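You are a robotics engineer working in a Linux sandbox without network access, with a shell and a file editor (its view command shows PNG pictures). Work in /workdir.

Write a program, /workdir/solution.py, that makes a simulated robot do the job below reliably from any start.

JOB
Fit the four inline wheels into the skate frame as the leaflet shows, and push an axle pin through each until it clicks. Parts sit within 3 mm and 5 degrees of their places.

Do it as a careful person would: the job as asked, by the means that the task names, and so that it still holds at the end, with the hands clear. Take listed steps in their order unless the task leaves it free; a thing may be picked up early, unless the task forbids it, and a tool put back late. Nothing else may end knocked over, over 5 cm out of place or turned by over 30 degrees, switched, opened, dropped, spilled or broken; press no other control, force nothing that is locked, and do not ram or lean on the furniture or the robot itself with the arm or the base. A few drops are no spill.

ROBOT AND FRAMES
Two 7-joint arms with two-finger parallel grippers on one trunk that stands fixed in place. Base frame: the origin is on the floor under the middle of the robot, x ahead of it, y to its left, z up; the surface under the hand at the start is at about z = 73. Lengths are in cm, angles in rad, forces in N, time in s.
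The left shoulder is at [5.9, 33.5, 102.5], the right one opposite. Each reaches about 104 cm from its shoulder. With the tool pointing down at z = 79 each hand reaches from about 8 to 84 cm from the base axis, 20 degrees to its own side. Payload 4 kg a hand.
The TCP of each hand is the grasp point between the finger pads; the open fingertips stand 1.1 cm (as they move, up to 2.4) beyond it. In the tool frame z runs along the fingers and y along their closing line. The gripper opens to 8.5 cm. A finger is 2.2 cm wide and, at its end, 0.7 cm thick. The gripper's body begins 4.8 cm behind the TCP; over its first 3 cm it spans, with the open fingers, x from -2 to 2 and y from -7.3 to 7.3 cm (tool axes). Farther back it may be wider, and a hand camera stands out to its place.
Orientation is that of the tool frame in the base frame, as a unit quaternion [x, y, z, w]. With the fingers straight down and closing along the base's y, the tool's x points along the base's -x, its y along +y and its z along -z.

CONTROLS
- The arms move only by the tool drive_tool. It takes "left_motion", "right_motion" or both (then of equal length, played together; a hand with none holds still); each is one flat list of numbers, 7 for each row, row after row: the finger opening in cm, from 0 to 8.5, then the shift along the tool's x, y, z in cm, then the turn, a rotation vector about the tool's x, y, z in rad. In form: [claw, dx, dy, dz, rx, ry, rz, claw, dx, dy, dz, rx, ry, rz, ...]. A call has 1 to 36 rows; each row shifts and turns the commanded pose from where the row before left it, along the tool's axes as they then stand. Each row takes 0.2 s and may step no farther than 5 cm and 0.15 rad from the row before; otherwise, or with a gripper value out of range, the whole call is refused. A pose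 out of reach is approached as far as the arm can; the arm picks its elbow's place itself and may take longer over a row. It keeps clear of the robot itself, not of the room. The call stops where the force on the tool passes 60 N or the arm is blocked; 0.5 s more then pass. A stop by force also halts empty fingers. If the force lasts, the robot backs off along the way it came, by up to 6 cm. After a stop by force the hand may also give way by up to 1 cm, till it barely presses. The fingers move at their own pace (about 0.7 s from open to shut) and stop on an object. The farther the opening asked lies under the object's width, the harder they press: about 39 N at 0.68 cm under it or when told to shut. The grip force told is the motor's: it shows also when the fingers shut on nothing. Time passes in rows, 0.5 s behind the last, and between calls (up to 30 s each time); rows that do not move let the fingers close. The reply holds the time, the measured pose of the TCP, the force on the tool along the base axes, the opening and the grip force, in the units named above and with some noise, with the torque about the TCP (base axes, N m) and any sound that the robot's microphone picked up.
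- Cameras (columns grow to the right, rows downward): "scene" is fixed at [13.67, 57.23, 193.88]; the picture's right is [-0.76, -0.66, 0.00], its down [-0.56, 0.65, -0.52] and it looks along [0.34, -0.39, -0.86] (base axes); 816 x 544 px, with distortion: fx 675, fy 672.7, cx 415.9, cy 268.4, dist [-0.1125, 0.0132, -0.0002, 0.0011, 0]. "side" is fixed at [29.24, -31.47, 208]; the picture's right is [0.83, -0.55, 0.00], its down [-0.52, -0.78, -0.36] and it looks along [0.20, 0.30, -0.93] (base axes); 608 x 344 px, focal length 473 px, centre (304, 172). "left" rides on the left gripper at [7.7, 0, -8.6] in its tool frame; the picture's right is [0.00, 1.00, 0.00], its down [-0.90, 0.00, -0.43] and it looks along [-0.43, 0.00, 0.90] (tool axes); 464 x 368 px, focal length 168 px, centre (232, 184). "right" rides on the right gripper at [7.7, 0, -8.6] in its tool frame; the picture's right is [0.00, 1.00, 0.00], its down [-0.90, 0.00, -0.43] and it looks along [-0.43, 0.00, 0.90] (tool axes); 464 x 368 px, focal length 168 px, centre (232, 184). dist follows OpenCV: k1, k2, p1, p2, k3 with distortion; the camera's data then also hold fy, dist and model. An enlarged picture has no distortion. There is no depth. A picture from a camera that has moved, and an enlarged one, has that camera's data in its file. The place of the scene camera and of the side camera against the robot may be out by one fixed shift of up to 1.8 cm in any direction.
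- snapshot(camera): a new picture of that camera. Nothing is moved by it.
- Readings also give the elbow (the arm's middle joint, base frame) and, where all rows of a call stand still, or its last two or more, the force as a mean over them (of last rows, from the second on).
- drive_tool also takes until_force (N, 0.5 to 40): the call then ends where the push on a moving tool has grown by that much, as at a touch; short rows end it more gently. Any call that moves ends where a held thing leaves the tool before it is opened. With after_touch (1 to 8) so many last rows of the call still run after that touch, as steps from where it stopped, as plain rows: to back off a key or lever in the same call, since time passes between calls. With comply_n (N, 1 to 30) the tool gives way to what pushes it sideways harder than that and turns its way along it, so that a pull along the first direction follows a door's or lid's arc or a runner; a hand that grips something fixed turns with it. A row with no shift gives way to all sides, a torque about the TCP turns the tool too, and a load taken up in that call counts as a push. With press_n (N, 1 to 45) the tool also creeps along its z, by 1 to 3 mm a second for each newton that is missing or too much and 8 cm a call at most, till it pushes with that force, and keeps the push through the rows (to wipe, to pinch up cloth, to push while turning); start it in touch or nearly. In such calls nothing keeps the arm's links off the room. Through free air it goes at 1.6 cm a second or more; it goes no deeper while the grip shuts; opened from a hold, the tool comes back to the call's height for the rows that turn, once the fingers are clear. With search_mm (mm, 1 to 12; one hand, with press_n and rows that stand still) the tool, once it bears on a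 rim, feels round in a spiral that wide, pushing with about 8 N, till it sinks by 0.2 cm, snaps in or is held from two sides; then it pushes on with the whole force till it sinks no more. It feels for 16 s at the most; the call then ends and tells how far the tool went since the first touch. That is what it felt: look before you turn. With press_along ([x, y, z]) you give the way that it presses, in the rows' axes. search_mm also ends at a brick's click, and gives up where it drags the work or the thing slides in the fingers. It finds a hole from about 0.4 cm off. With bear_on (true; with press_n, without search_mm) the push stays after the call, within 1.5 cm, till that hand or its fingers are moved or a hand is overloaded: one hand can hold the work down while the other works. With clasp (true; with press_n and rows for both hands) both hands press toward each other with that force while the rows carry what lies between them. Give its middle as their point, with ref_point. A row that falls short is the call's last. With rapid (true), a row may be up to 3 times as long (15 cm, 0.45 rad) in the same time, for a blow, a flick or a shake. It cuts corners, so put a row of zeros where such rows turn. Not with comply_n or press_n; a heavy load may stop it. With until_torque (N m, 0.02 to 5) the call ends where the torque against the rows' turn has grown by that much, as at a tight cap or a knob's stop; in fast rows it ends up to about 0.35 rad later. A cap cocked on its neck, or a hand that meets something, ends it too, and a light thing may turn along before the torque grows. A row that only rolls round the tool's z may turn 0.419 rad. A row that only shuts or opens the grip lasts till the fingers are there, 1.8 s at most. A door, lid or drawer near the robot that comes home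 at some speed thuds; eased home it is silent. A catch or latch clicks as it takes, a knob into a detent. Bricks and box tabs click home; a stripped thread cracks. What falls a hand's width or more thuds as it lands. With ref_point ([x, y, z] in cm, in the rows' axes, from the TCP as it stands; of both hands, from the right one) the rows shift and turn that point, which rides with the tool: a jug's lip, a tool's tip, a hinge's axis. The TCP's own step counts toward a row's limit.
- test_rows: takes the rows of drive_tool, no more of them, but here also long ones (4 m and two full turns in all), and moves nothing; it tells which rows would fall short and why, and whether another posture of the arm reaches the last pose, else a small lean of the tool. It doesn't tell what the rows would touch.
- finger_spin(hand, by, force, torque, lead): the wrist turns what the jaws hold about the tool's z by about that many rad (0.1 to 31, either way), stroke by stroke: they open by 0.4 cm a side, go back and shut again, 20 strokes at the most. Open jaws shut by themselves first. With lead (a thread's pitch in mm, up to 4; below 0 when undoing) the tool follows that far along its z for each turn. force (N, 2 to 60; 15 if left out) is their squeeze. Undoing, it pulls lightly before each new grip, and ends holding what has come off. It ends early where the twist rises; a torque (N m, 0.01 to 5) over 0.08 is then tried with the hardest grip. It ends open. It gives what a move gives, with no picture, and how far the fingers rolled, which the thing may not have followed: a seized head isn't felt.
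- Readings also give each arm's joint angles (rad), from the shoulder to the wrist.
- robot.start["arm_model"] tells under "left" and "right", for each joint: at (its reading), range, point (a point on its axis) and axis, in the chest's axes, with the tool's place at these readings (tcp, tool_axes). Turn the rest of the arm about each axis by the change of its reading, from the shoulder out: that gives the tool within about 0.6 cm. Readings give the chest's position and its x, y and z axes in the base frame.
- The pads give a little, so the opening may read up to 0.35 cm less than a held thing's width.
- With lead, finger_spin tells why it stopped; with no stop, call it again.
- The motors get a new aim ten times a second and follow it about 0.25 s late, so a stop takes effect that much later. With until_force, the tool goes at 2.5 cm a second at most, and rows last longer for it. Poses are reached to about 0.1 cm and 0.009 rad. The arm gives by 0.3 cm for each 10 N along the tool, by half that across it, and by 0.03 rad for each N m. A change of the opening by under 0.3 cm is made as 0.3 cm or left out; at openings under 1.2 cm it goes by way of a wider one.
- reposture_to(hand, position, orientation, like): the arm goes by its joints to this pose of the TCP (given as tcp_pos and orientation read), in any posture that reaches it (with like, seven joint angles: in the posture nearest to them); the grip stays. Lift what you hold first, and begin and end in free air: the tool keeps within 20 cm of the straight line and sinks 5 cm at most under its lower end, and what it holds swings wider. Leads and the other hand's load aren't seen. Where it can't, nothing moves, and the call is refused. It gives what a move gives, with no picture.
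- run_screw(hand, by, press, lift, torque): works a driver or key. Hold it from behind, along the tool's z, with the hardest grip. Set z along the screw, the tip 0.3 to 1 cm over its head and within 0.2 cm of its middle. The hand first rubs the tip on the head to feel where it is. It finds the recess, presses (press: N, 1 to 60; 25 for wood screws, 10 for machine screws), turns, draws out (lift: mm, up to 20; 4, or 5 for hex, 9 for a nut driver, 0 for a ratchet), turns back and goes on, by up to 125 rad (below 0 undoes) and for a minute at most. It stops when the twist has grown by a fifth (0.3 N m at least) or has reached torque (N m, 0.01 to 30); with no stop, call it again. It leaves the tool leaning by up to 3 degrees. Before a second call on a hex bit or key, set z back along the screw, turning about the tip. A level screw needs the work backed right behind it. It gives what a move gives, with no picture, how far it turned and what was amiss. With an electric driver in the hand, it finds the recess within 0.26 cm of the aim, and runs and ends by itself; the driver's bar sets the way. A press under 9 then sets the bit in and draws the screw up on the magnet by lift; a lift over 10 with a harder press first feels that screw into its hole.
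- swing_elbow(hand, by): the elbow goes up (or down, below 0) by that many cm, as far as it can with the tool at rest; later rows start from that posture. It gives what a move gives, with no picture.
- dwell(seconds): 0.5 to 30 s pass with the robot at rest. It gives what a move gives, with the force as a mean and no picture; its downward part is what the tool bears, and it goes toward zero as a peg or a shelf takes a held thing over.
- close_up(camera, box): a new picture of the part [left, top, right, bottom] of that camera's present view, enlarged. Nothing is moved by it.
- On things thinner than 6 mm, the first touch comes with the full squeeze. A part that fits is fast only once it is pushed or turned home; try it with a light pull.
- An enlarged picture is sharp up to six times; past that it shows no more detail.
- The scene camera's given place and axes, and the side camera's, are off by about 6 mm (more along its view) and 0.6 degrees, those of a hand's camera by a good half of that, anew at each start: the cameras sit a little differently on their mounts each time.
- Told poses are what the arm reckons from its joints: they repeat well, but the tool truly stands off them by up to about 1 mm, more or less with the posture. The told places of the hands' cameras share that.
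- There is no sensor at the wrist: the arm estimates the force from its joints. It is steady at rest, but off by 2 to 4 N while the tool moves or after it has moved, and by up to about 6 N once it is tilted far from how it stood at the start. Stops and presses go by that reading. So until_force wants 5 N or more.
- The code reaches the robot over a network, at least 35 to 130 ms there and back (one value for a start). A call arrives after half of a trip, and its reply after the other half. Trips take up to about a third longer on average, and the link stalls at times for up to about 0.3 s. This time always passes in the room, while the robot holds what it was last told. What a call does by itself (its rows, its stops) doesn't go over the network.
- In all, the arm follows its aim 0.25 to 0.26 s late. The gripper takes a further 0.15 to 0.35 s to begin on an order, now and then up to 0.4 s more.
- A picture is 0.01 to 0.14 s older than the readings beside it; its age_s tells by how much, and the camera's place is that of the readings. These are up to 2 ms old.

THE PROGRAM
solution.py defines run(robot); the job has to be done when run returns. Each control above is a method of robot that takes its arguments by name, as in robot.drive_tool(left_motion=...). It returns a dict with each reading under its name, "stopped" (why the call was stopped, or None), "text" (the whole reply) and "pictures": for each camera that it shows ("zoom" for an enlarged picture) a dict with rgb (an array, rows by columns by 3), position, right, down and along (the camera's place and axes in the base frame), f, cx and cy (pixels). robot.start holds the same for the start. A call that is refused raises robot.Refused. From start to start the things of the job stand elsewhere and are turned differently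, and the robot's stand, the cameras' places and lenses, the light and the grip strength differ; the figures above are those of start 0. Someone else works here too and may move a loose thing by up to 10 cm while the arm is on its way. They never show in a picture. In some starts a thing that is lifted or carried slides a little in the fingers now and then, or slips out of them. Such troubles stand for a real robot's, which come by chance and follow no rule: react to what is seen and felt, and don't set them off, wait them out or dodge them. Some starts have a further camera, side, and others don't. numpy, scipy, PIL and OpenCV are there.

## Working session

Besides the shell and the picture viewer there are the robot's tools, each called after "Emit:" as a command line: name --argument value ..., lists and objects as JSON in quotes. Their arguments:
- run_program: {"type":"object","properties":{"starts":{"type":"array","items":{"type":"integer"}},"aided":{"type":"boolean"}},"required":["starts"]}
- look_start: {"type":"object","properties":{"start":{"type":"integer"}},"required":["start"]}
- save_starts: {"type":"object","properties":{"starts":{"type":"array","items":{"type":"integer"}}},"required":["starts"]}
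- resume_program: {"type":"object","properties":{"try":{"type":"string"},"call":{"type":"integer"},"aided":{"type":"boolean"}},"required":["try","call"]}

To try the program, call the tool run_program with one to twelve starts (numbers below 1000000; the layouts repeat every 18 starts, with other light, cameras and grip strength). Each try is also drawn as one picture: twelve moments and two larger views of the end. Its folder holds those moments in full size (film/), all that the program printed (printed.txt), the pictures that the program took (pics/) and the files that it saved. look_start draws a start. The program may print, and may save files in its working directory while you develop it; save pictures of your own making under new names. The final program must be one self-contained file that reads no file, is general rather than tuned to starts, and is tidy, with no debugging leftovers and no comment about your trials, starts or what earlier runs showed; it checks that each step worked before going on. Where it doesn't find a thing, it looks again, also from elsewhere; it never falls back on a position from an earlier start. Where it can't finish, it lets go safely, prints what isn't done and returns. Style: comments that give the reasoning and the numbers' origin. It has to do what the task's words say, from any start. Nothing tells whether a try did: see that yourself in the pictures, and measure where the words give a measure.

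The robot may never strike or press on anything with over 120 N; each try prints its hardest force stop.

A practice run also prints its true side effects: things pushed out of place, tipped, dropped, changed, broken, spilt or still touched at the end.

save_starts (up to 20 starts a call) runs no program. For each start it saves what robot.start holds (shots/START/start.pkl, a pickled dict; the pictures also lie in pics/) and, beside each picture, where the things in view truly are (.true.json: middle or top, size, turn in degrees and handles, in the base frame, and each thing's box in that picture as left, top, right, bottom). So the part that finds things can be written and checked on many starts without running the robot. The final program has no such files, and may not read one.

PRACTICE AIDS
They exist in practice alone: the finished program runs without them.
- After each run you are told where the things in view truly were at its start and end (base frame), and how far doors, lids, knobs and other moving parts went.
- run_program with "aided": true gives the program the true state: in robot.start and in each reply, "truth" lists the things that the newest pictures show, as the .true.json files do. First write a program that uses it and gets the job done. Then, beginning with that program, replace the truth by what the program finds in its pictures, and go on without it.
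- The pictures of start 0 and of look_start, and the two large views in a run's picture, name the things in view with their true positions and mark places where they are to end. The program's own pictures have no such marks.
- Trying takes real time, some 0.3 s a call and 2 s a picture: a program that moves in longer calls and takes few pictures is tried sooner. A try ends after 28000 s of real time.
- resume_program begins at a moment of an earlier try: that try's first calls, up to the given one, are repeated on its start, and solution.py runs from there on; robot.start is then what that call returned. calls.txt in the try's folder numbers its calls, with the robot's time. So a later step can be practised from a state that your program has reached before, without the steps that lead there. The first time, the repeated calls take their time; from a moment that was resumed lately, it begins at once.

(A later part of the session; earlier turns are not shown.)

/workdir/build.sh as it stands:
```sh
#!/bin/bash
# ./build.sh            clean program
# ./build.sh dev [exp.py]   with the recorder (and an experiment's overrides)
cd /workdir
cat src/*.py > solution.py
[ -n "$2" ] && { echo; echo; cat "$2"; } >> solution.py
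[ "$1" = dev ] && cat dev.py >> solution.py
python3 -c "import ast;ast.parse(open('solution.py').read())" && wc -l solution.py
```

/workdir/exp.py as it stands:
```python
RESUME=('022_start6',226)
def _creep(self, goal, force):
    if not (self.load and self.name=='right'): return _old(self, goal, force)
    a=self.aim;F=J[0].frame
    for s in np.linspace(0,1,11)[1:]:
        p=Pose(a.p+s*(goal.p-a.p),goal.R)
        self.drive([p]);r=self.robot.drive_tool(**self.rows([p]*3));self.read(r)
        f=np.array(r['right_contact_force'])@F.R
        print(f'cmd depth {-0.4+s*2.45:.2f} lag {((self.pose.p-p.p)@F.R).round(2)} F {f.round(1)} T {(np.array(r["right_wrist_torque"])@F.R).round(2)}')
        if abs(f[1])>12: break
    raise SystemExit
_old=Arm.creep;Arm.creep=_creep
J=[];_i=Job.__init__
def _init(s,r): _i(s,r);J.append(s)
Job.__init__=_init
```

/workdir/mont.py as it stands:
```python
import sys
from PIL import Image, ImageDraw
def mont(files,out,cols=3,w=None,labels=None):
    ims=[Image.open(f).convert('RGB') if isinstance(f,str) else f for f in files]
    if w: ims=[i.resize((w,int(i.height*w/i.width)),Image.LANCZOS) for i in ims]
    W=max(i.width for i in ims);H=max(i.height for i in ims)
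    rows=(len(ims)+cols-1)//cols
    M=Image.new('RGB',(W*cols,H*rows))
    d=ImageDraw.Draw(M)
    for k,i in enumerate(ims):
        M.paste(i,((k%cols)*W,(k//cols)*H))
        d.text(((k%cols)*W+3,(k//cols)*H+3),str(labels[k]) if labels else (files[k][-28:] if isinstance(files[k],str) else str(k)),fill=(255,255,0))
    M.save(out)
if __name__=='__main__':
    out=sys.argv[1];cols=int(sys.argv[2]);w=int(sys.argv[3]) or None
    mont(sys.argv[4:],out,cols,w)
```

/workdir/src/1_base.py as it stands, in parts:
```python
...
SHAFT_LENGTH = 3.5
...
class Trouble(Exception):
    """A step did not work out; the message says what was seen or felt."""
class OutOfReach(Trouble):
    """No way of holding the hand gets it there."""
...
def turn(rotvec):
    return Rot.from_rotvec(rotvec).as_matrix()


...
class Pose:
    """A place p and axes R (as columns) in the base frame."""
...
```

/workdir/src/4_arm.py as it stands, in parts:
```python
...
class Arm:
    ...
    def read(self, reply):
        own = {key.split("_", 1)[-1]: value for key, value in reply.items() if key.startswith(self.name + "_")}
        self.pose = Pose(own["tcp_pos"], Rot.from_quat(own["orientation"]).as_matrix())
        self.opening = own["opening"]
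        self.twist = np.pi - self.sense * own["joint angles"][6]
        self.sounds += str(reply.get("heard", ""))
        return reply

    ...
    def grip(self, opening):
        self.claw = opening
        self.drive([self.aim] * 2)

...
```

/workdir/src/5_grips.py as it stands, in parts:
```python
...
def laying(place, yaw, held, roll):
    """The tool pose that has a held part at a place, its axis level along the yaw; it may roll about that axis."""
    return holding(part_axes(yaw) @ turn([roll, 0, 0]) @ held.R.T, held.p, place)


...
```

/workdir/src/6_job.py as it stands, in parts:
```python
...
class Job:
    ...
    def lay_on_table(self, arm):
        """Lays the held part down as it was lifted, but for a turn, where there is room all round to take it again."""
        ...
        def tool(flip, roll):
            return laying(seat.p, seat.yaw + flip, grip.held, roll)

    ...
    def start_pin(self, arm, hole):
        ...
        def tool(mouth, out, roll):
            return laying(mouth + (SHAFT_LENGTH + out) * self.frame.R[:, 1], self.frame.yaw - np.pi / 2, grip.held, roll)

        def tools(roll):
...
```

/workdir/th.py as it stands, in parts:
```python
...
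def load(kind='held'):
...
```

```bash
cd /workdir && python3 - <<'EOF'
import pickle,glob,numpy as np
P,W=[],[]
for d in sorted(glob.glob('runs/02[57]_*')):
    s,log=pickle.load(open(d+'/log.pkl','rb'))
    T=[r['truth'] for n,k,r in log if n in('close_up','snapshot') and not isinstance(r,str) and r.get('truth')]
    P+=[t['centre'][2] for t in T[-1] if t['name'].endswith('pin') and t['centre'][2]>80]
    W+=[t['centre'][2] for t in T[-1] if t['name'].endswith('wheel') and t['centre'][2]>80]
print(np.mean(P),np.std(P),P[:20]); print(np.mean(W),np.std(W),W[:20])
EOF
python3 rp.py runs/027_start8 2>&1 | awk '/mount_pin/{f=1} f' | grep -B22 -A14 "not clicked" | cut -c1-170; python3 rp.py runs/027_start7 2>&1 | grep -B8 -A14 "stuck above" | cut -c1-170
```

```text
80.635 0.047696960070851356 [80.7, 80.6, 80.6, 80.6, 80.7, 80.6, 80.6, 80.6, 80.6, 80.7, 80.6, 80.6, 80.6, 80.6, 80.7, 80.6, 80.6, 80.6, 80.7, 80.7]
80.6 0.0 [80.6, 80.6, 80.6, 80.6, 80.6, 80.6, 80.6, 80.6, 80.6, 80.6, 80.6, 80.6, 80.6, 80.6, 80.6, 80.6, 80.6, 80.6, 80.6, 80.6]
== mount_pin (-11.25,) #194 t249.7
  #195 fit_frame [ 58.01 -12.4   80.6 ] 19.3 sup 1.00 moved [-0.02  0.08  0.03] | err [ 0.01 -0.  ] 0.3 label ok
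  #198 style [0.8, 0] span 66.4 twist 0.79
  #201 style [2.8, 0] span 63.2 twist 2.59
  #202 locate_pin [ 68.58 -30.44  73.7 ] [41.2 -1. ] sup 0.91 | err [ 0.02 -0.09  0.08] 3.2 rise -1.0 tilt 83
  #204 style (1.6, 3.6, 0.34, array([ 0., -0.,  0.])) span 64.5 twist 0.75
  #206 fit_pin [ 68.54 -30.45  73.63] [44.5 -4.4] sup 0.87 | err [-0.02 -0.   -0.05] 6.5 rise -4.4 tilt 83
  #209 fit_pin [ 68.51 -30.46  73.67] [44.2 -5.9] sup 0.91 | err [-0.05  0.01 -0.04] 6.2 rise -5.9 tilt 83
  #211 t270.1 right [68.06, -30.94, 75.48] F[-0.3, -1.2, 2.9] o3.61 g0.0 rows10 8  
took pin right 1.6
  #215 style [0.0] span 49.1 twist 3.89
  #216 fit_frame [ 57.98 -12.38  80.56] 19.2 sup 1.00 moved [-0.02  0.03 -0.04] | err [-0.01  0.03] 0.2 label ok
  #219 fit_held_pin [-0.82 -0.    1.83] [-180.     7.6] sup 1.00 | err [-0.16 -0.07 -0.07] 5.6 rise -6.6 tilt 82
  #219 fit_ring [-0.02 -0.06 -0.05] sup 1.00 depth -0.78
  #223 t291.0 right [45.77, -11.58, 82.29] F[-0.7, 0.3, 3.0] o1.56 g31.0 rows8 8 stopped in row 8 (right hand): the force on the tool changed by as much as was asked; the
  #224 fit_ring [-0.02 -0.06 -0.  ] sup 1.00 depth 1.31
  #228 style [3.14, 0.0] span 48.5 twist 2.60
  #229 fit_frame [ 58.02 -12.47  80.6 ] 19.2 sup 1.00 moved [ 0.01 -0.1   0.04] | err [-0.   -0.07] 0.2 label ok
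  #230 gap 2.16
  #232 t302.7 right [46.76, -14.16, 82.57] F[0.3, 0.8, 2.1] o8.49 g0.1 rows13 8  
  #238 fit_frame [ 57.99 -12.43  80.6 ] 19.4 sup 1.00 moved [-0.02  0.05  0.  ] | err [-0.02 -0.02] 0.4 label ok
  #239 gap 1.01
Trouble: the pin has not clicked home.
== mount_pin (-11.25,) #239 t316.2
  #241 style [3.14, 0.0] span 48.5 twist 2.60
  #242 fit_frame [ 58.01 -12.44  80.6 ] 19.3 sup 1.00 moved [ 0.02 -0.01 -0.  ] | err [-0.   -0.04] 0.3 label ok
  #243 gap 1.01
  #246 t323.9 right [47.0, -14.85, 82.77] F[-0.1, 0.4, 2.7] o7.13 g0.0 rows13 8  
  #249 t334.4 right [47.19, -15.36, 83.04] F[0.9, -2.1, 3.1] o4.53 g31.1 rows2   snap
  #252 fit_frame [ 57.98 -12.46  80.6 ] 19.3 sup 1.00 moved [-0.03 -0.01  0.  ] | err [-0.04 -0.05] 0.3 label ok
  #253 gap 0.04
== mount_pin (-3.75,) #253 t337.6
Trouble: forced swap.
== mount_pin (-3.75,) #253 t337.6
Trouble: the left hand finds no way to its goal.
== mount_pin (-3.75,) #255 t341.8
  #256 fit_frame [ 58.   -12.55  80.73] 19.4 sup 0.98 moved [-0.02 -0.09  0.13] | err [-0.05 -0.14] 0.4 label ok
  #136 fit_wheel teal [50.51 40.29 77.49] [179.9  -0.8] sup 0.97 | err [ 0.11 -0.01  0.09] -0.1 tilt 90
  #138 t166.1 right [50.68, 38.83, 79.21] F[1.8, -1.2, 0.1] o5.31 g0.1 rows14 8  
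took teal right 2.4
  #142 style [0, 0.28] span 69.4 twist 5.06
  #143 fit_frame [61.41  8.74 80.62] 159.0 sup 0.75 moved [-0.1  -0.11  0.03] | err [-0.09 -0.08] 0.0 label ok
  #144 fit_wheel teal [-0.01  0.21  2.19] [-95.    1.8] sup 0.73 | err [0.08 0.25 0.05] 5.2 tilt 89
  #146 style [3.14, 0.63] span 72.5 twist 2.09
  #148 t185.3 right [64.92, 7.18, 86.49] F[0.7, -0.6, 0.3] o2.39 g38.9 rows12 14 stopped in row 9 (right hand): the force on the tool changed by as much as was asked; the
Trouble: the wheel stuck above its seat.
== mount_wheel (-3.75,) #149 t186.9
  #151 style [3.14, -0.28] span 69.5 twist 2.08
  #152 fit_frame [61.39  8.66 80.59] 158.9 sup 1.00 moved [-0.01  0.09 -0.03] | err [-0.1  0. ] -0.1 label ok
  #153 fit_wheel teal [-0.52  0.    2.41] [-90.1   0.2] sup 0.79 | err [ 0.07 -0.07  0.14] 0.2 tilt 90
  #156 style [3.14, 0.42] span 69.7 twist 2.08
  #160 t199.2 right [64.66, 7.4, 84.45] F[-0.7, -1.6, -1.6] o2.39 g38.9 rows13 14  
  #164 style [3.14, -0.28] span 69.1 twist 2.07
  #165 fit_frame [61.38  8.73 80.6 ] 158.8 sup 0.97 moved [ 0.03 -0.07  0.01] | err [-0.06 -0.06] -0.2 label ok
  #166 fit_wheel teal [-0.03  0.07  0.25] [-0.1 -0.1] sup 0.95 | err [ 0.15 -0.02  0.25] -0.2 tilt 90
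== mount_wheel (3.75,) #166 t203.3
  #170 style (2.4, np.float64(5.1), 0.0, array([ 0., -0.,  0.])) span 57.2 twist 4.61
  #172 fit_wheel teal [59.97 29.92 77.38] [ 0.4 -0.1] sup 0.99 | err [-0.03 -0.08 -0.02] 0.4 tilt 90
  #174 fit_wheel teal [60.03 29.93 77.41] [0.6 1.1] sup 0.99 | err [ 0.03 -0.07  0.01] 0.6 tilt 90
  #176 t220.6 left [60.16, 29.96, 79.68] F[-0.1, -1.0, 1.1] o5.04 g0.1 rows14 8  
```

```bash
cd /workdir && python3 - <<'EOF'
J='src/6_job.py'; s=open(J).read()
old='''            return laying(mouth + (SHAFT_LENGTH + out) * self.frame.R[:, 1], self.frame.yaw - np.pi / 2, grip.held, roll)
'''
new='''            # Half a millimetre high: the loose frame can rise to a pin, but cannot sink to one.
            place = mouth + self.frame.R @ [0, SHAFT_LENGTH + out, 0.05]
            return laying(place, self.frame.yaw - np.pi / 2, grip.held, roll)
'''
assert old in s; open(J,'w').write(s.replace(old,new))
EOF
cat > exp_flat.py <<'EOF'
_take, _seat = Job.take, Job.seat_wheel
_done = set()
def take(self, arm, kind):
    _take(self, arm, kind)
    print("took", kind, arm.name, arm.load.width)
    if kind != "pin" and kind not in _done:
        _done.add(kind)
        arm.load.tool = Pose(arm.load.tool.p, arm.load.tool.R @ turn([0.6, 0, 0]))
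        self.lay_on_table(arm)
        raise Trouble("forced lay down")
def seat(self, arm, hole):
    if arm.load.width > 5 and (hole, 1) not in _done:
        _done.add((hole, 1))
        raise OutOfReach("forced holder")
    _seat(self, arm, hole)
Job.take, Job.seat_wheel = take, seat
EOF
./build.sh dev exp_flat.py
```

```text
1602 solution.py
```

Emit:
run_program --starts '[7,13,14,2]' --aided true

```text
start 7: the program ran to its end; ended at 623 s after 428 calls; force stops 0; side effects: none; picture: runs/028_start7/film.png
truly, at the start (base frame, cm): skate frame middle [61.3, 8.7, 77.4], turned -21.0 degrees; orange inline wheel middle [60.2, 40.4, 77.4], turned -89.0 degrees; teal inline wheel middle [50.6, 40.3, 77.4], turned -89.0 degrees; teal inline wheel middle [60.4, 30.0, 77.4], turned -89.0 degrees; orange inline wheel middle [50.8, 29.9, 77.4], turned -89.0 degrees; axle pin middle [53.0, -17.4, 75.3], turned -58.0 degrees; axle pin middle [55.5, -21.5, 75.3], turned -58.0 degrees; axle pin middle [58.1, -25.6, 75.3], turned -58.0 degrees; axle pin middle [60.6, -29.6, 75.3], turned -58.0 degrees; axle pin board middle [55.8, -24.1, 74.2], turned -58.0 degrees; skate wheel board middle [55.5, 35.1, 74.1], turned -89.0 degrees
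truly, at the end (base frame, cm): skate frame middle [61.3, 8.7, 77.4], turned -21.0 degrees; orange inline wheel middle [60.2, 40.4, 77.4], turned -89.0 degrees; teal inline wheel middle [50.6, 40.3, 77.4], turned -89.0 degrees; teal inline wheel middle [60.3, 30.0, 77.4], turned -89.0 degrees; orange inline wheel middle [48.1, 2.0, 74.2], turned 10.0 degrees; axle pin middle [53.0, -17.4, 75.3], turned -58.0 degrees; axle pin middle [55.5, -21.5, 75.3], turned -58.0 degrees; axle pin middle [58.1, -25.6, 75.3], turned -58.0 degrees; axle pin middle [60.6, -29.6, 75.3], turned -58.0 degrees; skate wheel board middle [55.5, 35.1, 74.1], turned -89.0 degrees; axle pin board middle [55.8, -24.1, 74.2], turned -58.0 degrees
took orange left 2.4
Trouble: forced lay down.
took orange left 7.0
Trouble: forced holder.
took orange left 7.0
Trouble: the left hand finds no way to its goal.
Trouble: the left hand did not arrive: stopped in row 6 (left hand): the held thing left the tool; the commanded pose is now the measured one.
Trouble: the part has slipped out of the left hand.
took orange left 7.0
Trouble: the left hand finds no way to its goal.
Trouble: the orange wheel is not where it was seen.
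took orange left 7.0
Trouble: the left hand finds no way to its goal.
took orange left 7.0
Trouble: the left hand finds no way to its goal.
took orange left 7.0
Trouble: the left hand finds no way to its goal.
Trouble: the left hand did not arrive: stopped in row 16 (left hand): the held thing left the tool; the commanded pose is now the measured one.
Trouble: the part has slipped out of the left hand.
took orange left 7.0
Trouble: the left hand finds no way to its goal.
took orange left 7.0
Trouble: the left hand finds no way to its goal.
took orange left 7.0
Trouble: the left hand finds no way to its goal.
took orange left 7.0
Trouble: the left hand finds no way to its goal.
Not done: 4 wheels are not in the frame and 4 pins have not clicked home.
calls 428 pictures 125

start 13: the program ran to its end; ended at 597 s after 400 calls; force stops 0; side effects: none; picture: runs/028_start13/film.png
truly, at the start (base frame, cm): skate frame middle [54.5, -7.3, 77.4], turned -52.0 degrees; orange inline wheel middle [58.1, 25.0, 77.4], turned -89.0 degrees; teal inline wheel middle [48.5, 24.7, 77.4], turned -89.0 degrees; teal inline wheel middle [58.3, 14.6, 77.4], turned -89.0 degrees; orange inline wheel middle [48.7, 14.3, 77.4], turned -89.0 degrees; axle pin middle [61.6, -27.1, 75.3], turned -88.0 degrees; axle pin middle [61.7, -31.9, 75.3], turned -88.0 degrees; axle pin middle [61.9, -36.7, 75.3], turned -88.0 degrees; axle pin middle [62.0, -41.5, 75.3], turned -88.0 degrees; skate wheel board middle [53.4, 19.6, 74.1], turned -89.0 degrees; axle pin board middle [60.7, -34.3, 74.2], turned -88.0 degrees; skate leaflet middle [89.1, 4.5, 86.3], turned -100.0 degrees
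truly, at the end (base frame, cm): skate frame middle [54.5, -7.3, 77.4], turned -52.0 degrees; orange inline wheel middle [47.7, 1.6, 80.6], turned -52.0 degrees; teal inline wheel middle [56.8, -10.2, 80.6], turned -53.0 degrees; teal inline wheel middle [52.2, -4.3, 80.6], turned -53.0 degrees; orange inline wheel middle [61.4, -16.2, 80.6], turned -52.0 degrees; axle pin middle [47.3, 1.3, 80.7], turned -52.0 degrees; axle pin middle [51.8, -4.6, 80.6], turned -53.0 degrees; axle pin middle [56.4, -10.6, 80.6], turned -52.0 degrees; axle pin middle [61.0, -16.5, 80.6], turned -52.0 degrees; axle pin board middle [60.7, -34.2, 74.2], turned -88.0 degrees
took orange left 2.4
Trouble: forced lay down.
took orange left 7.0
Trouble: forced holder.
took orange left 2.4
took orange left 2.4
took teal left 2.4
Trouble: forced lay down.
took teal left 7.0
Trouble: forced holder.
took teal left 2.4
took teal left 2.4
took pin right 1.6
took pin right 1.6
took pin right 1.6
took pin right 1.6
Trouble: the pin stuck at the mouth of its hole.
All four wheels are in the frame and all four pins have clicked home.
calls 400 pictures 108

start 14: the program ran to its end; ended at 635 s after 441 calls; force stops 0; side effects: none; picture: runs/028_start14/film.png
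truly, at the start (base frame, cm): skate frame middle [50.0, 9.7, 77.4], turned -109.0 degrees; orange inline wheel middle [56.8, 43.7, 77.4], turned -85.0 degrees; teal inline wheel middle [47.2, 42.9, 77.4], turned -85.0 degrees; teal inline wheel middle [57.7, 33.4, 77.4], turned -85.0 degrees; orange inline wheel middle [48.1, 32.5, 77.4], turned -85.0 degrees; axle pin middle [55.6, -18.4, 75.3], turned -89.0 degrees; axle pin middle [55.7, -23.2, 75.3], turned -89.0 degrees; axle pin middle [55.8, -28.0, 75.3], turned -89.0 degrees; axle pin middle [55.9, -32.7, 75.3], turned -89.0 degrees; skate wheel board middle [52.5, 38.1, 74.1], turned -85.0 degrees; axle pin board middle [54.6, -25.6, 74.2], turned -89.0 degrees
truly, at the end (base frame, cm): skate frame middle [50.0, 9.7, 77.4], turned -109.0 degrees; orange inline wheel middle [53.6, 20.3, 80.6], turned -109.0 degrees; teal inline wheel middle [48.8, 6.1, 80.6], turned 72.0 degrees; teal inline wheel middle [51.2, 13.2, 80.6], turned -109.0 degrees; orange inline wheel middle [46.4, -1.0, 80.6], turned 72.0 degrees; axle pin middle [50.7, 13.4, 80.7], turned -109.0 degrees; axle pin middle [53.1, 20.5, 80.7], turned -108.0 degrees; axle pin middle [46.0, -0.8, 80.6], turned -109.0 degrees; axle pin middle [48.3, 6.3, 80.6], turned -109.0 degrees; skate wheel board middle [52.1, 38.1, 74.1], turned -84.0 degrees; axle pin board middle [54.6, -25.6, 74.2], turned -89.0 degrees
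took orange left 2.4
Trouble: forced lay down.
took orange left 7.0
Trouble: forced holder.
took orange left 7.0
took orange left 2.4
took teal left 2.4
Trouble: forced lay down.
Trouble: the left hand did not arrive: stopped in row 5 (left hand): the held thing left the tool; the commanded pose is now the measured one.
Trouble: the part has slipped out of the left hand.
Trouble: the teal wheel is not where it was seen.
took teal left 7.0
Trouble: forced holder.
took teal left 2.4
took teal left 2.4
took pin right 1.6
took pin right 1.6
took pin right 1.6
took pin right 1.6
All four wheels are in the frame and all four pins have clicked home.
calls 441 pictures 120

start 2: the program ran to its end; ended at 324 s after 306 calls; force stops 0; side effects: none; picture: runs/028_start2/film.png
truly, at the start (base frame, cm): skate frame middle [59.0, 3.7, 77.4], turned 78.0 degrees; orange inline wheel middle [71.6, 38.3, 77.4], turned -86.0 degrees; teal inline wheel middle [62.0, 37.6, 77.4], turned -86.0 degrees; teal inline wheel middle [72.3, 27.9, 77.4], turned -86.0 degrees; orange inline wheel middle [62.8, 27.2, 77.4], turned -86.0 degrees; axle pin middle [63.9, -18.3, 75.3], turned -86.0 degrees; axle pin middle [64.3, -23.1, 75.3], turned -86.0 degrees; axle pin middle [64.6, -27.8, 75.3], turned -86.0 degrees; axle pin middle [64.9, -32.6, 75.3], turned -86.0 degrees; skate wheel board middle [67.2, 32.7, 74.1], turned -86.0 degrees; axle pin board middle [63.3, -25.5, 74.2], turned -86.0 degrees
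truly, at the end (base frame, cm): skate frame middle [59.0, 3.7, 77.4], turned 78.0 degrees; orange inline wheel middle [56.7, -7.3, 80.6], turned -102.0 degrees; teal inline wheel middle [59.8, 7.4, 80.6], turned 78.0 degrees; teal inline wheel middle [58.2, 0.0, 80.6], turned -102.0 degrees; orange inline wheel middle [61.2, 14.7, 80.6], turned 78.0 degrees; axle pin middle [63.9, -18.3, 75.3], turned -86.0 degrees; axle pin middle [64.3, -23.1, 75.3], turned -86.0 degrees; axle pin middle [64.6, -27.8, 75.3], turned -86.0 degrees; axle pin middle [64.9, -32.6, 75.3], turned -86.0 degrees; axle pin board middle [63.3, -25.5, 74.2], turned -86.0 degrees; skate wheel board middle [67.0, 32.7, 74.1], turned -86.0 degrees; skate leaflet middle [101.5, 1.7, 86.3], turned -99.0 degrees
took orange left 2.4
Trouble: forced lay down.
took orange left 7.0
Trouble: forced holder.
took orange left 2.4
took orange left 2.4
took teal left 2.4
Trouble: forced lay down.
took teal left 7.0
Trouble: forced holder.
took teal left 2.4
took teal left 2.4
Trouble: the left hand cannot get to [ 35.  50. 102.].
Trouble: the left hand cannot get to [ 35.  50. 102.].
Trouble: the left hand cannot get to [ 35.  50. 102.].
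Trouble: the left hand cannot get to [ 35.  50. 102.].
Trouble: the left hand cannot get to [ 35.  50. 102.].
Trouble: the left hand cannot get to [ 35.  50. 102.].
Trouble: the left hand cannot get to [ 35.  50. 102.].
Trouble: the left hand cannot get to [ 35.  50. 102.].
Trouble: the left hand cannot get to [ 35.  50. 102.].
Trouble: the left hand cannot get to [ 35.  50. 102.].
Trouble: the left hand cannot get to [ 35.  50. 102.].
Trouble: the left hand cannot get to [ 35.  50. 102.].
Trouble: the left hand cannot get to [ 35.  50. 102.].
Trouble: the left hand cannot get to [ 35.  50. 102.].
Trouble: the left hand cannot get to [ 35.  50. 102.].
Trouble: the left hand cannot get to [ 35.  50. 102.].
Not done: 0 wheels are not in the frame and 4 pins have not clicked home.
Trouble: the left hand cannot get to [ 35.  50. 102.].
Trouble: the left hand cannot get to [ 35.  50. 102.].
Trouble: the left hand cannot get to [ 35.  50. 102.].
Trouble: the left hand cannot get to [ 35.  50. 102.].
Trouble: the left hand cannot get to [ 35.  50. 102.].
Trouble: the left hand cannot get to [ 35.  50. 102.].
Trouble: the left hand cannot get to [ 35.  50. 102.].
Trouble: the left hand cannot get to [ 35.  50. 102.].
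Trouble: the left hand cannot get to [ 35.  50. 102.].
Trouble: the left hand cannot get to [ 35.  50. 102.].
Trouble: the left hand cannot get to [ 35.  50. 102.].
Trouble: the left hand cannot get to [ 35.  50. 102.].
Trouble: the left hand cannot get to [ 35.  50. 102.].
Trouble: the left hand cannot get to [ 35.  50. 102.].
Trouble: the left hand cannot get to [ 35.  50. 102.].
Trouble: the left hand cannot get to [ 35.  50. 102.].
calls 306 pictures 87
```

```bash
cd /workdir; python3 rp.py runs/028_start7 2>&1 | awk '/forced holder/{f=1} f' | head -50 | cut -c1-230
```

```text
Trouble: forced holder.
  #61 style [4.4] span 48.0 twist 4.46
  #63 test left hand would fall short: row 12, 13 (row 12: joint 4 at its end (1 is at the shoulder); short by 5.9 cm and 0.0 rad; no clear posture reaches the last pose from here; it does with the tool turned b
  #65 style [[68.0, -6.0, 73.0], 0.0] span 54.2 twist 4.11
  #67 t82.3 left [67.65, -6.0, 75.02] F[0.7, 1.9, -1.6] o6.95 g37.8 rows7 6  
== mount_wheel (-11.25,) #69 t86.3
  #70 fit_frame [61.26  8.73 80.6 ] 159.0 sup 1.00 moved [ 0.11  0.13 -0.  ]
  #73 style [3.2, -0.25] span 65.1 twist 3.92
  #76 style [5.2, 0.25] span 67.6 twist 5.50
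  #77 locate_wheel orange [67.68 -6.   74.32] [-147.7   88.8] sup 1.00
  #79 style (7.0, 8.5, 2.6, array([-10., -44.,   0.])) span 53.6 twist 4.09
  #81 fit_wheel orange [67.72 -6.02 74.3 ] [49.  89.8] sup 1.00
  #84 fit_wheel orange [67.72 -6.02 74.25] [84.6 89.9] sup 1.00
  #87 t111.5 left [67.22, -5.82, 74.91] F[2.2, 1.6, -1.2] o8.53 g0.0 rows14 8  
took orange left 7.0
  #91 style [3.14, -0.14] span 69.8 twist 3.27
  #92 fit_frame [61.26  8.74 80.65] 158.9 sup 0.95 moved [ 0.01 -0.01  0.05] | err [ 0.05 -0.02] -0.1 label ok
  #93 fit_wheel orange [-0.17  0.    0.98] [  0.7 -46.1] sup 0.79 | err [-0.05  0.02 -0.01] 19.3 tilt 144
Trouble: the left hand finds no way to its goal.
  #95 style [3.2] span 42.7 twist 3.37
  #97 test left hand would fall short: row 9, 10 (row 9: joint 4 at its end (1 is at the shoulder); short by 9.3 cm and 0.0 rad; no clear posture reaches the last pose from here; it does with the tool turned by 
  #99 style [[64.0, -6.0, 73.0], 0.4] span 56.9 twist 4.72
  #101 t131.0 left [63.39, -5.95, 75.2] F[1.8, 1.2, 2.3] o6.95 g38.2 rows7 6  
== mount_wheel (-11.25,) #103 t135.4
  #104 fit_frame [61.26  8.77 80.6 ] 159.0 sup 1.00 moved [ 0.01 -0.03 -0.04] | err [ 0.06 -0.05] 0.0 label ok
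  #107 style [2.8, 0] span 70.5 twist 3.47
  #110 style [4.8, 0.25] span 66.8 twist 5.21
  #111 locate_wheel orange [63.79 -5.9  74.27] [-132.    88.9] sup 1.00 | err [-0.01 -0.    0.07] 60.0 tilt 180
  #113 style (7.0, 8.5, 2.59, array([ -9., -44.,   0.])) span 50.8 twist 4.41
  #115 fit_wheel orange [63.79 -5.87 74.29] [-5.9 89.8] sup 1.00 | err [-0.01  0.03  0.09] 6.1 tilt 180
  #118 fit_wheel orange [63.78 -5.91 74.25] [75.2 89.8] sup 0.99 | err [-0.02 -0.01  0.05] 87.2 tilt 180
  #120 t159.8 left [63.36, -5.74, 74.96] F[2.3, 2.1, -1.1] o8.53 g0.0 rows14 8  
  #122 t163.8 left [63.33, -5.76, 85.71] F[1.3, 1.9, -1.0] o3.36 g2.2 rows9  stopped in row 6 (left hand): the held thing left the tool; the commanded pose is now the measured one 
Trouble: the left hand did not arrive: stopped in row 6 (left hand): the held thing left the tool; the commanded pose is now the measured one.
Trouble: the part has slipped out of the left hand.
== mount_wheel (-11.25,) #124 t165.2
  #125 fit_frame [61.3   8.73 80.61] 159.0 sup 0.96 moved [-0.05  0.02  0.  ] | err [ 0.01 -0.03] -0.0 label ok
  #131 style [1.6, 0] span 68.7 twist 2.31
  #134 style [3.6, 0] span 68.7 twist 4.23
  #135 locate_wheel orange [63.87 -2.52 74.36] [-15.9  89.9] sup 1.00 | err [-0.03 -0.02  0.16] -11.9 tilt 180
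  #137 style (7.0, 8.5, 2.57, array([ 11., -44.,   0.])) span 55.7 twist 4.87
  #139 fit_wheel orange [63.86 -2.54 74.29] [50.4 89.9] sup 1.00 | err [-0.04 -0.04  0.09] 54.4 tilt 180
  #141 fit_wheel orange [63.86 -2.53 74.25] [45.3 89.9] sup 1.00 | err [-0.04 -0.03  0.05] 49.3 tilt 180
  #143 t196.3 left [63.49, -2.62, 74.97] F[0.7, 1.7, -1.0] o8.53 g0.1 rows14 8  
took orange left 7.0
  #147 style [3.14, -0.14] span 69.8 twist 3.31
  #148 fit_frame [61.22  8.74 80.64] 158.9 sup 0.94 moved [0.08 0.02 0.03] | err [ 0.09 -0.01] -0.1 label ok
  #149 fit_wheel orange [-0.28  0.    0.88] [ -0.5 -45.1] sup 0.79 | err [-0.04 -0.01 -0.02] 15.7 tilt 143
Trouble: the left hand finds no way to its goal.
  #151 style [3.2] span 42.7 twist 3.47
```

```bash
cd /workdir && python3 - <<'EOF'
import pickle
s,log=pickle.load(open('/workdir/runs/028_start2/log.pkl','rb'))
last=None
for i,(n,k,r) in enumerate(log,1):
    if n=='drive_tool' and 'left_motion' in k and i>95: print(i,r['left_tcp_pos'],r['left_joint angles'],r['left_elbow']) if (i%4==0 or i>232) else None
    if n=='test_rows' and 'fall short' in r['text'] and i<250: print(i,r['text'][:900])
for j in s['arm_model']['left']['range']: print(j)
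EOF
```

```text
96 [62.69, 27.16, 79.78] [-0.052, 0.89, -0.29, 1.351, 0.278, 0.939, 1.201] [38.5, 35.31, 129.1]
104 [61.24, 14.9, 88.24] [0.127, 0.817, -0.379, 1.213, 0.297, 1.164, 1.262] [36.4, 29.69, 131.38]
108 [61.34, 14.75, 88.1] [0.134, 0.831, -0.375, 1.19, 0.297, 1.185, 1.262] [36.69, 29.4, 131.01]
120 [71.61, 38.38, 84.1] [-0.19, 1.042, -0.302, 0.848, 0.267, 1.281, 1.452] [41.5, 40.41, 123.91]
132 [56.77, -7.07, 84.4] [0.541, 1.018, -0.335, 0.904, 0.297, 1.267, 0.963] [36.9, 15.08, 124.79]
136 [56.74, -7.19, 89.92] [0.548, 0.969, -0.342, 0.824, 0.283, 1.388, 0.976] [35.8, 15.51, 126.51]
140 [62.04, 37.5, 88.1] [-0.248, 0.764, -0.311, 1.307, 0.239, 1.103, 1.414] [33.89, 40.6, 132.99]
148 [61.93, 37.72, 79.6] [-0.239, 0.876, -0.281, 1.389, 0.272, 0.916, 1.381] [37.19, 41.21, 129.59]
152 [78.77, 14.46, 79.8] [0.195, 0.967, -0.124, 1.347, 0.485, 0.257, 1.105] [39.99, 26.81, 126.38]
172 [78.65, 14.16, 79.15] [0.717, 1.332, 0.539, 0.724, 0.349, 1.075, -1.618] [37.3, 6.48, 112.2]
176 [78.61, 13.95, 74.93] [0.719, 1.398, 0.543, 0.712, 0.346, 1.037, -1.656] [37.61, 6.12, 109.4]
180 [60.6, 20.33, 90.45] [0.323, 0.712, 0.183, 1.288, -0.133, 1.157, -1.381] [32.4, 24.8, 134.2]
184 [61.86, 27.01, 89.56] [-0.005, 0.51, -0.253, 2.115, 2.243, 0.328, 0.745] [26.39, 33.7, 139.28]
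188 [61.92, 26.96, 88.05] [-0.045, 0.557, -0.314, 2.124, 2.288, 0.391, 0.719] [27.98, 34.6, 138.31]
192 [63.99, 28.68, 90.03] [0.592, 1.019, 1.239, 1.22, 2.204, -1.492, -1.895] [36.62, 13.69, 124.0]
194 left hand would fall short: row 3, 4, 5, 6 (row 3: joint 7 at its end (1 is at the shoulder); short by 0.3 cm and 0.175 rad; another posture of the arm reaches the last pose)
195 left hand would fall short: row 3, 4, 5, 6, 7 (row 3: joint 7 at its end (1 is at the shoulder); short by 0.2 cm and 0.14 rad; another posture of the arm reaches the last pose)
196 left hand would fall short: row 4, 5, 6 (row 4: joint 7 at its end (1 is at the shoulder); short by 0.5 cm and 0.332 rad; another posture of the arm reaches the last pose)
197 left hand would fall short: row 3, 4, 5, 6, 7, 8 (row 3: joint 7 at its end (1 is at the shoulder); short by 0.2 cm and 0.105 rad; another posture of the arm reaches the last pose)
198 left hand would fall short: row 16, 17, 18, 19, 20 (row 16: joint 7 at its end (1 is at the shoulder); short by 0.0 cm and 0.087 rad; another posture of the arm reaches the last pose)
200 [67.26, 28.16, 90.03] [0.426, 0.944, 0.852, 1.051, 2.478, -1.398, -0.105] [37.6, 19.51, 126.82]
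204 [63.07, 27.18, 88.11] [0.606, 0.977, 1.115, 1.283, 2.279, -1.381, -1.159] [35.5, 13.71, 125.5]
212 [62.96, 27.31, 91.35] [0.557, 0.965, 1.108, 1.154, 2.33, -1.525, -1.223] [36.11, 15.28, 126.01]
213 left hand would fall short: row 4, 5, 6, 7 (row 4: joint 7 at its end (1 is at the shoulder); short by 0.6 cm and 0.087 rad; another posture of the arm reaches the last pose)
218 left hand would fall short: row 5, 6, 7, 8, 9 (row 5: joint 7 at its end (1 is at the shoulder); short by 0.0 cm and 0.314 rad; another posture of the arm reaches the last pose)
220 [59.83, 7.42, 91.38] [0.873, 0.969, 1.066, 1.101, 2.334, -1.491, -1.333] [29.21, 6.81, 125.91]
224 [59.95, 7.36, 88.05] [0.878, 1.014, 1.068, 1.143, 2.293, -1.438, -1.306] [29.61, 5.8, 124.3]
225 left hand would fall short: row 5, 6, 7, 8 (row 5: joint 7 at its end (1 is at the shoulder); short by 0.3 cm and 0.314 rad; another posture of the arm reaches the last pose)
230 left hand would fall short: row 5, 6, 7, 8 (row 5: joint 7 at its end (1 is at the shoulder); short by 2.7 cm and 0.384 rad; another posture of the arm reaches the last pose)
232 [72.33, 27.96, 87.95] [0.374, 1.14, 1.061, 0.764, 2.227, -1.571, -1.389] [42.11, 19.81, 119.62]
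233 [72.32, 27.94, 87.97] [0.374, 1.14, 1.061, 0.766, 2.227, -1.569, -1.389] [42.1, 19.7, 119.6]
235 [72.35, 27.91, 84.09] [0.389, 1.18, 1.049, 0.822, 2.21, -1.496, -1.346] [42.51, 18.89, 118.0]
236 [72.28, 27.87, 84.11] [0.393, 1.178, 1.049, 0.829, 2.211, -1.494, -1.344] [42.41, 18.9, 118.1]
238 [72.28, 27.87, 84.09] [0.393, 1.178, 1.049, 0.829, 2.211, -1.494, -1.344] [42.41, 18.9, 118.1]
239 [72.19, 27.82, 79.66] [0.405, 1.229, 1.031, 0.878, 2.185, -1.417, -1.319] [42.92, 18.12, 116.11]
240 [72.19, 27.83, 79.68] [0.403, 1.229, 1.031, 0.878, 2.185, -1.417, -1.319] [42.92, 18.12, 116.11]
241 [72.24, 27.9, 91.43] [0.349, 1.11, 1.066, 0.686, 2.238, -1.651, -1.407] [42.0, 20.88, 120.71]
242 left hand would fall short: row 4, 5, 6, 7 (row 4: joint 7 at its end (1 is at the shoulder); short by 2.6 cm and 0.244 rad; another posture of the arm reaches the last pose)
244 [58.13, 0.06, 91.41] [0.97, 1.002, 1.082, 1.025, 2.3, -1.51, -1.478] [26.91, 3.99, 124.6]
247 left hand would fall short: row 5, 6, 7, 8, 9 (row 5: joint 7 at its end (1 is at the shoulder); short by 0.0 cm and 0.489 rad; another posture of the arm reaches the last pose)
249 [58.16, 0.07, 91.38] [0.962, 1.005, 1.079, 1.014, 2.299, -1.52, -1.48] [27.18, 4.09, 124.48]
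250 [58.12, 0.07, 88.16] [0.972, 1.038, 1.065, 1.066, 2.278, -1.454, -1.456] [27.3, 3.3, 123.39]
251 [58.25, 0.0, 88.12] [0.969, 1.04, 1.063, 1.059, 2.278, -1.457, -1.459] [27.4, 3.3, 123.3]
252 [58.25, 0.04, 84.37] [0.974, 1.082, 1.044, 1.108, 2.25, -1.386, -1.433] [27.69, 2.51, 121.7]
253 [58.26, 0.04, 84.39] [0.974, 1.082, 1.044, 1.108, 2.25, -1.386, -1.433] [27.69, 2.51, 121.7]
254 [58.27, 0.04, 88.04] [0.969, 1.04, 1.061, 1.063, 2.278, -1.454, -1.457] [27.4, 3.31, 123.31]
257 [58.22, 0.06, 89.91] [0.974, 1.018, 1.073, 1.047, 2.293, -1.478, -1.468] [27.0, 3.7, 124.1]
[-3.05433, 3.05433]
[-2.19911, 2.19911]
[-3.05433, 3.05433]
[0.03491, 2.53073]
[-3.05433, 3.05433]
[-2.04204, 2.04204]
[-3.05433, 3.05433]
```

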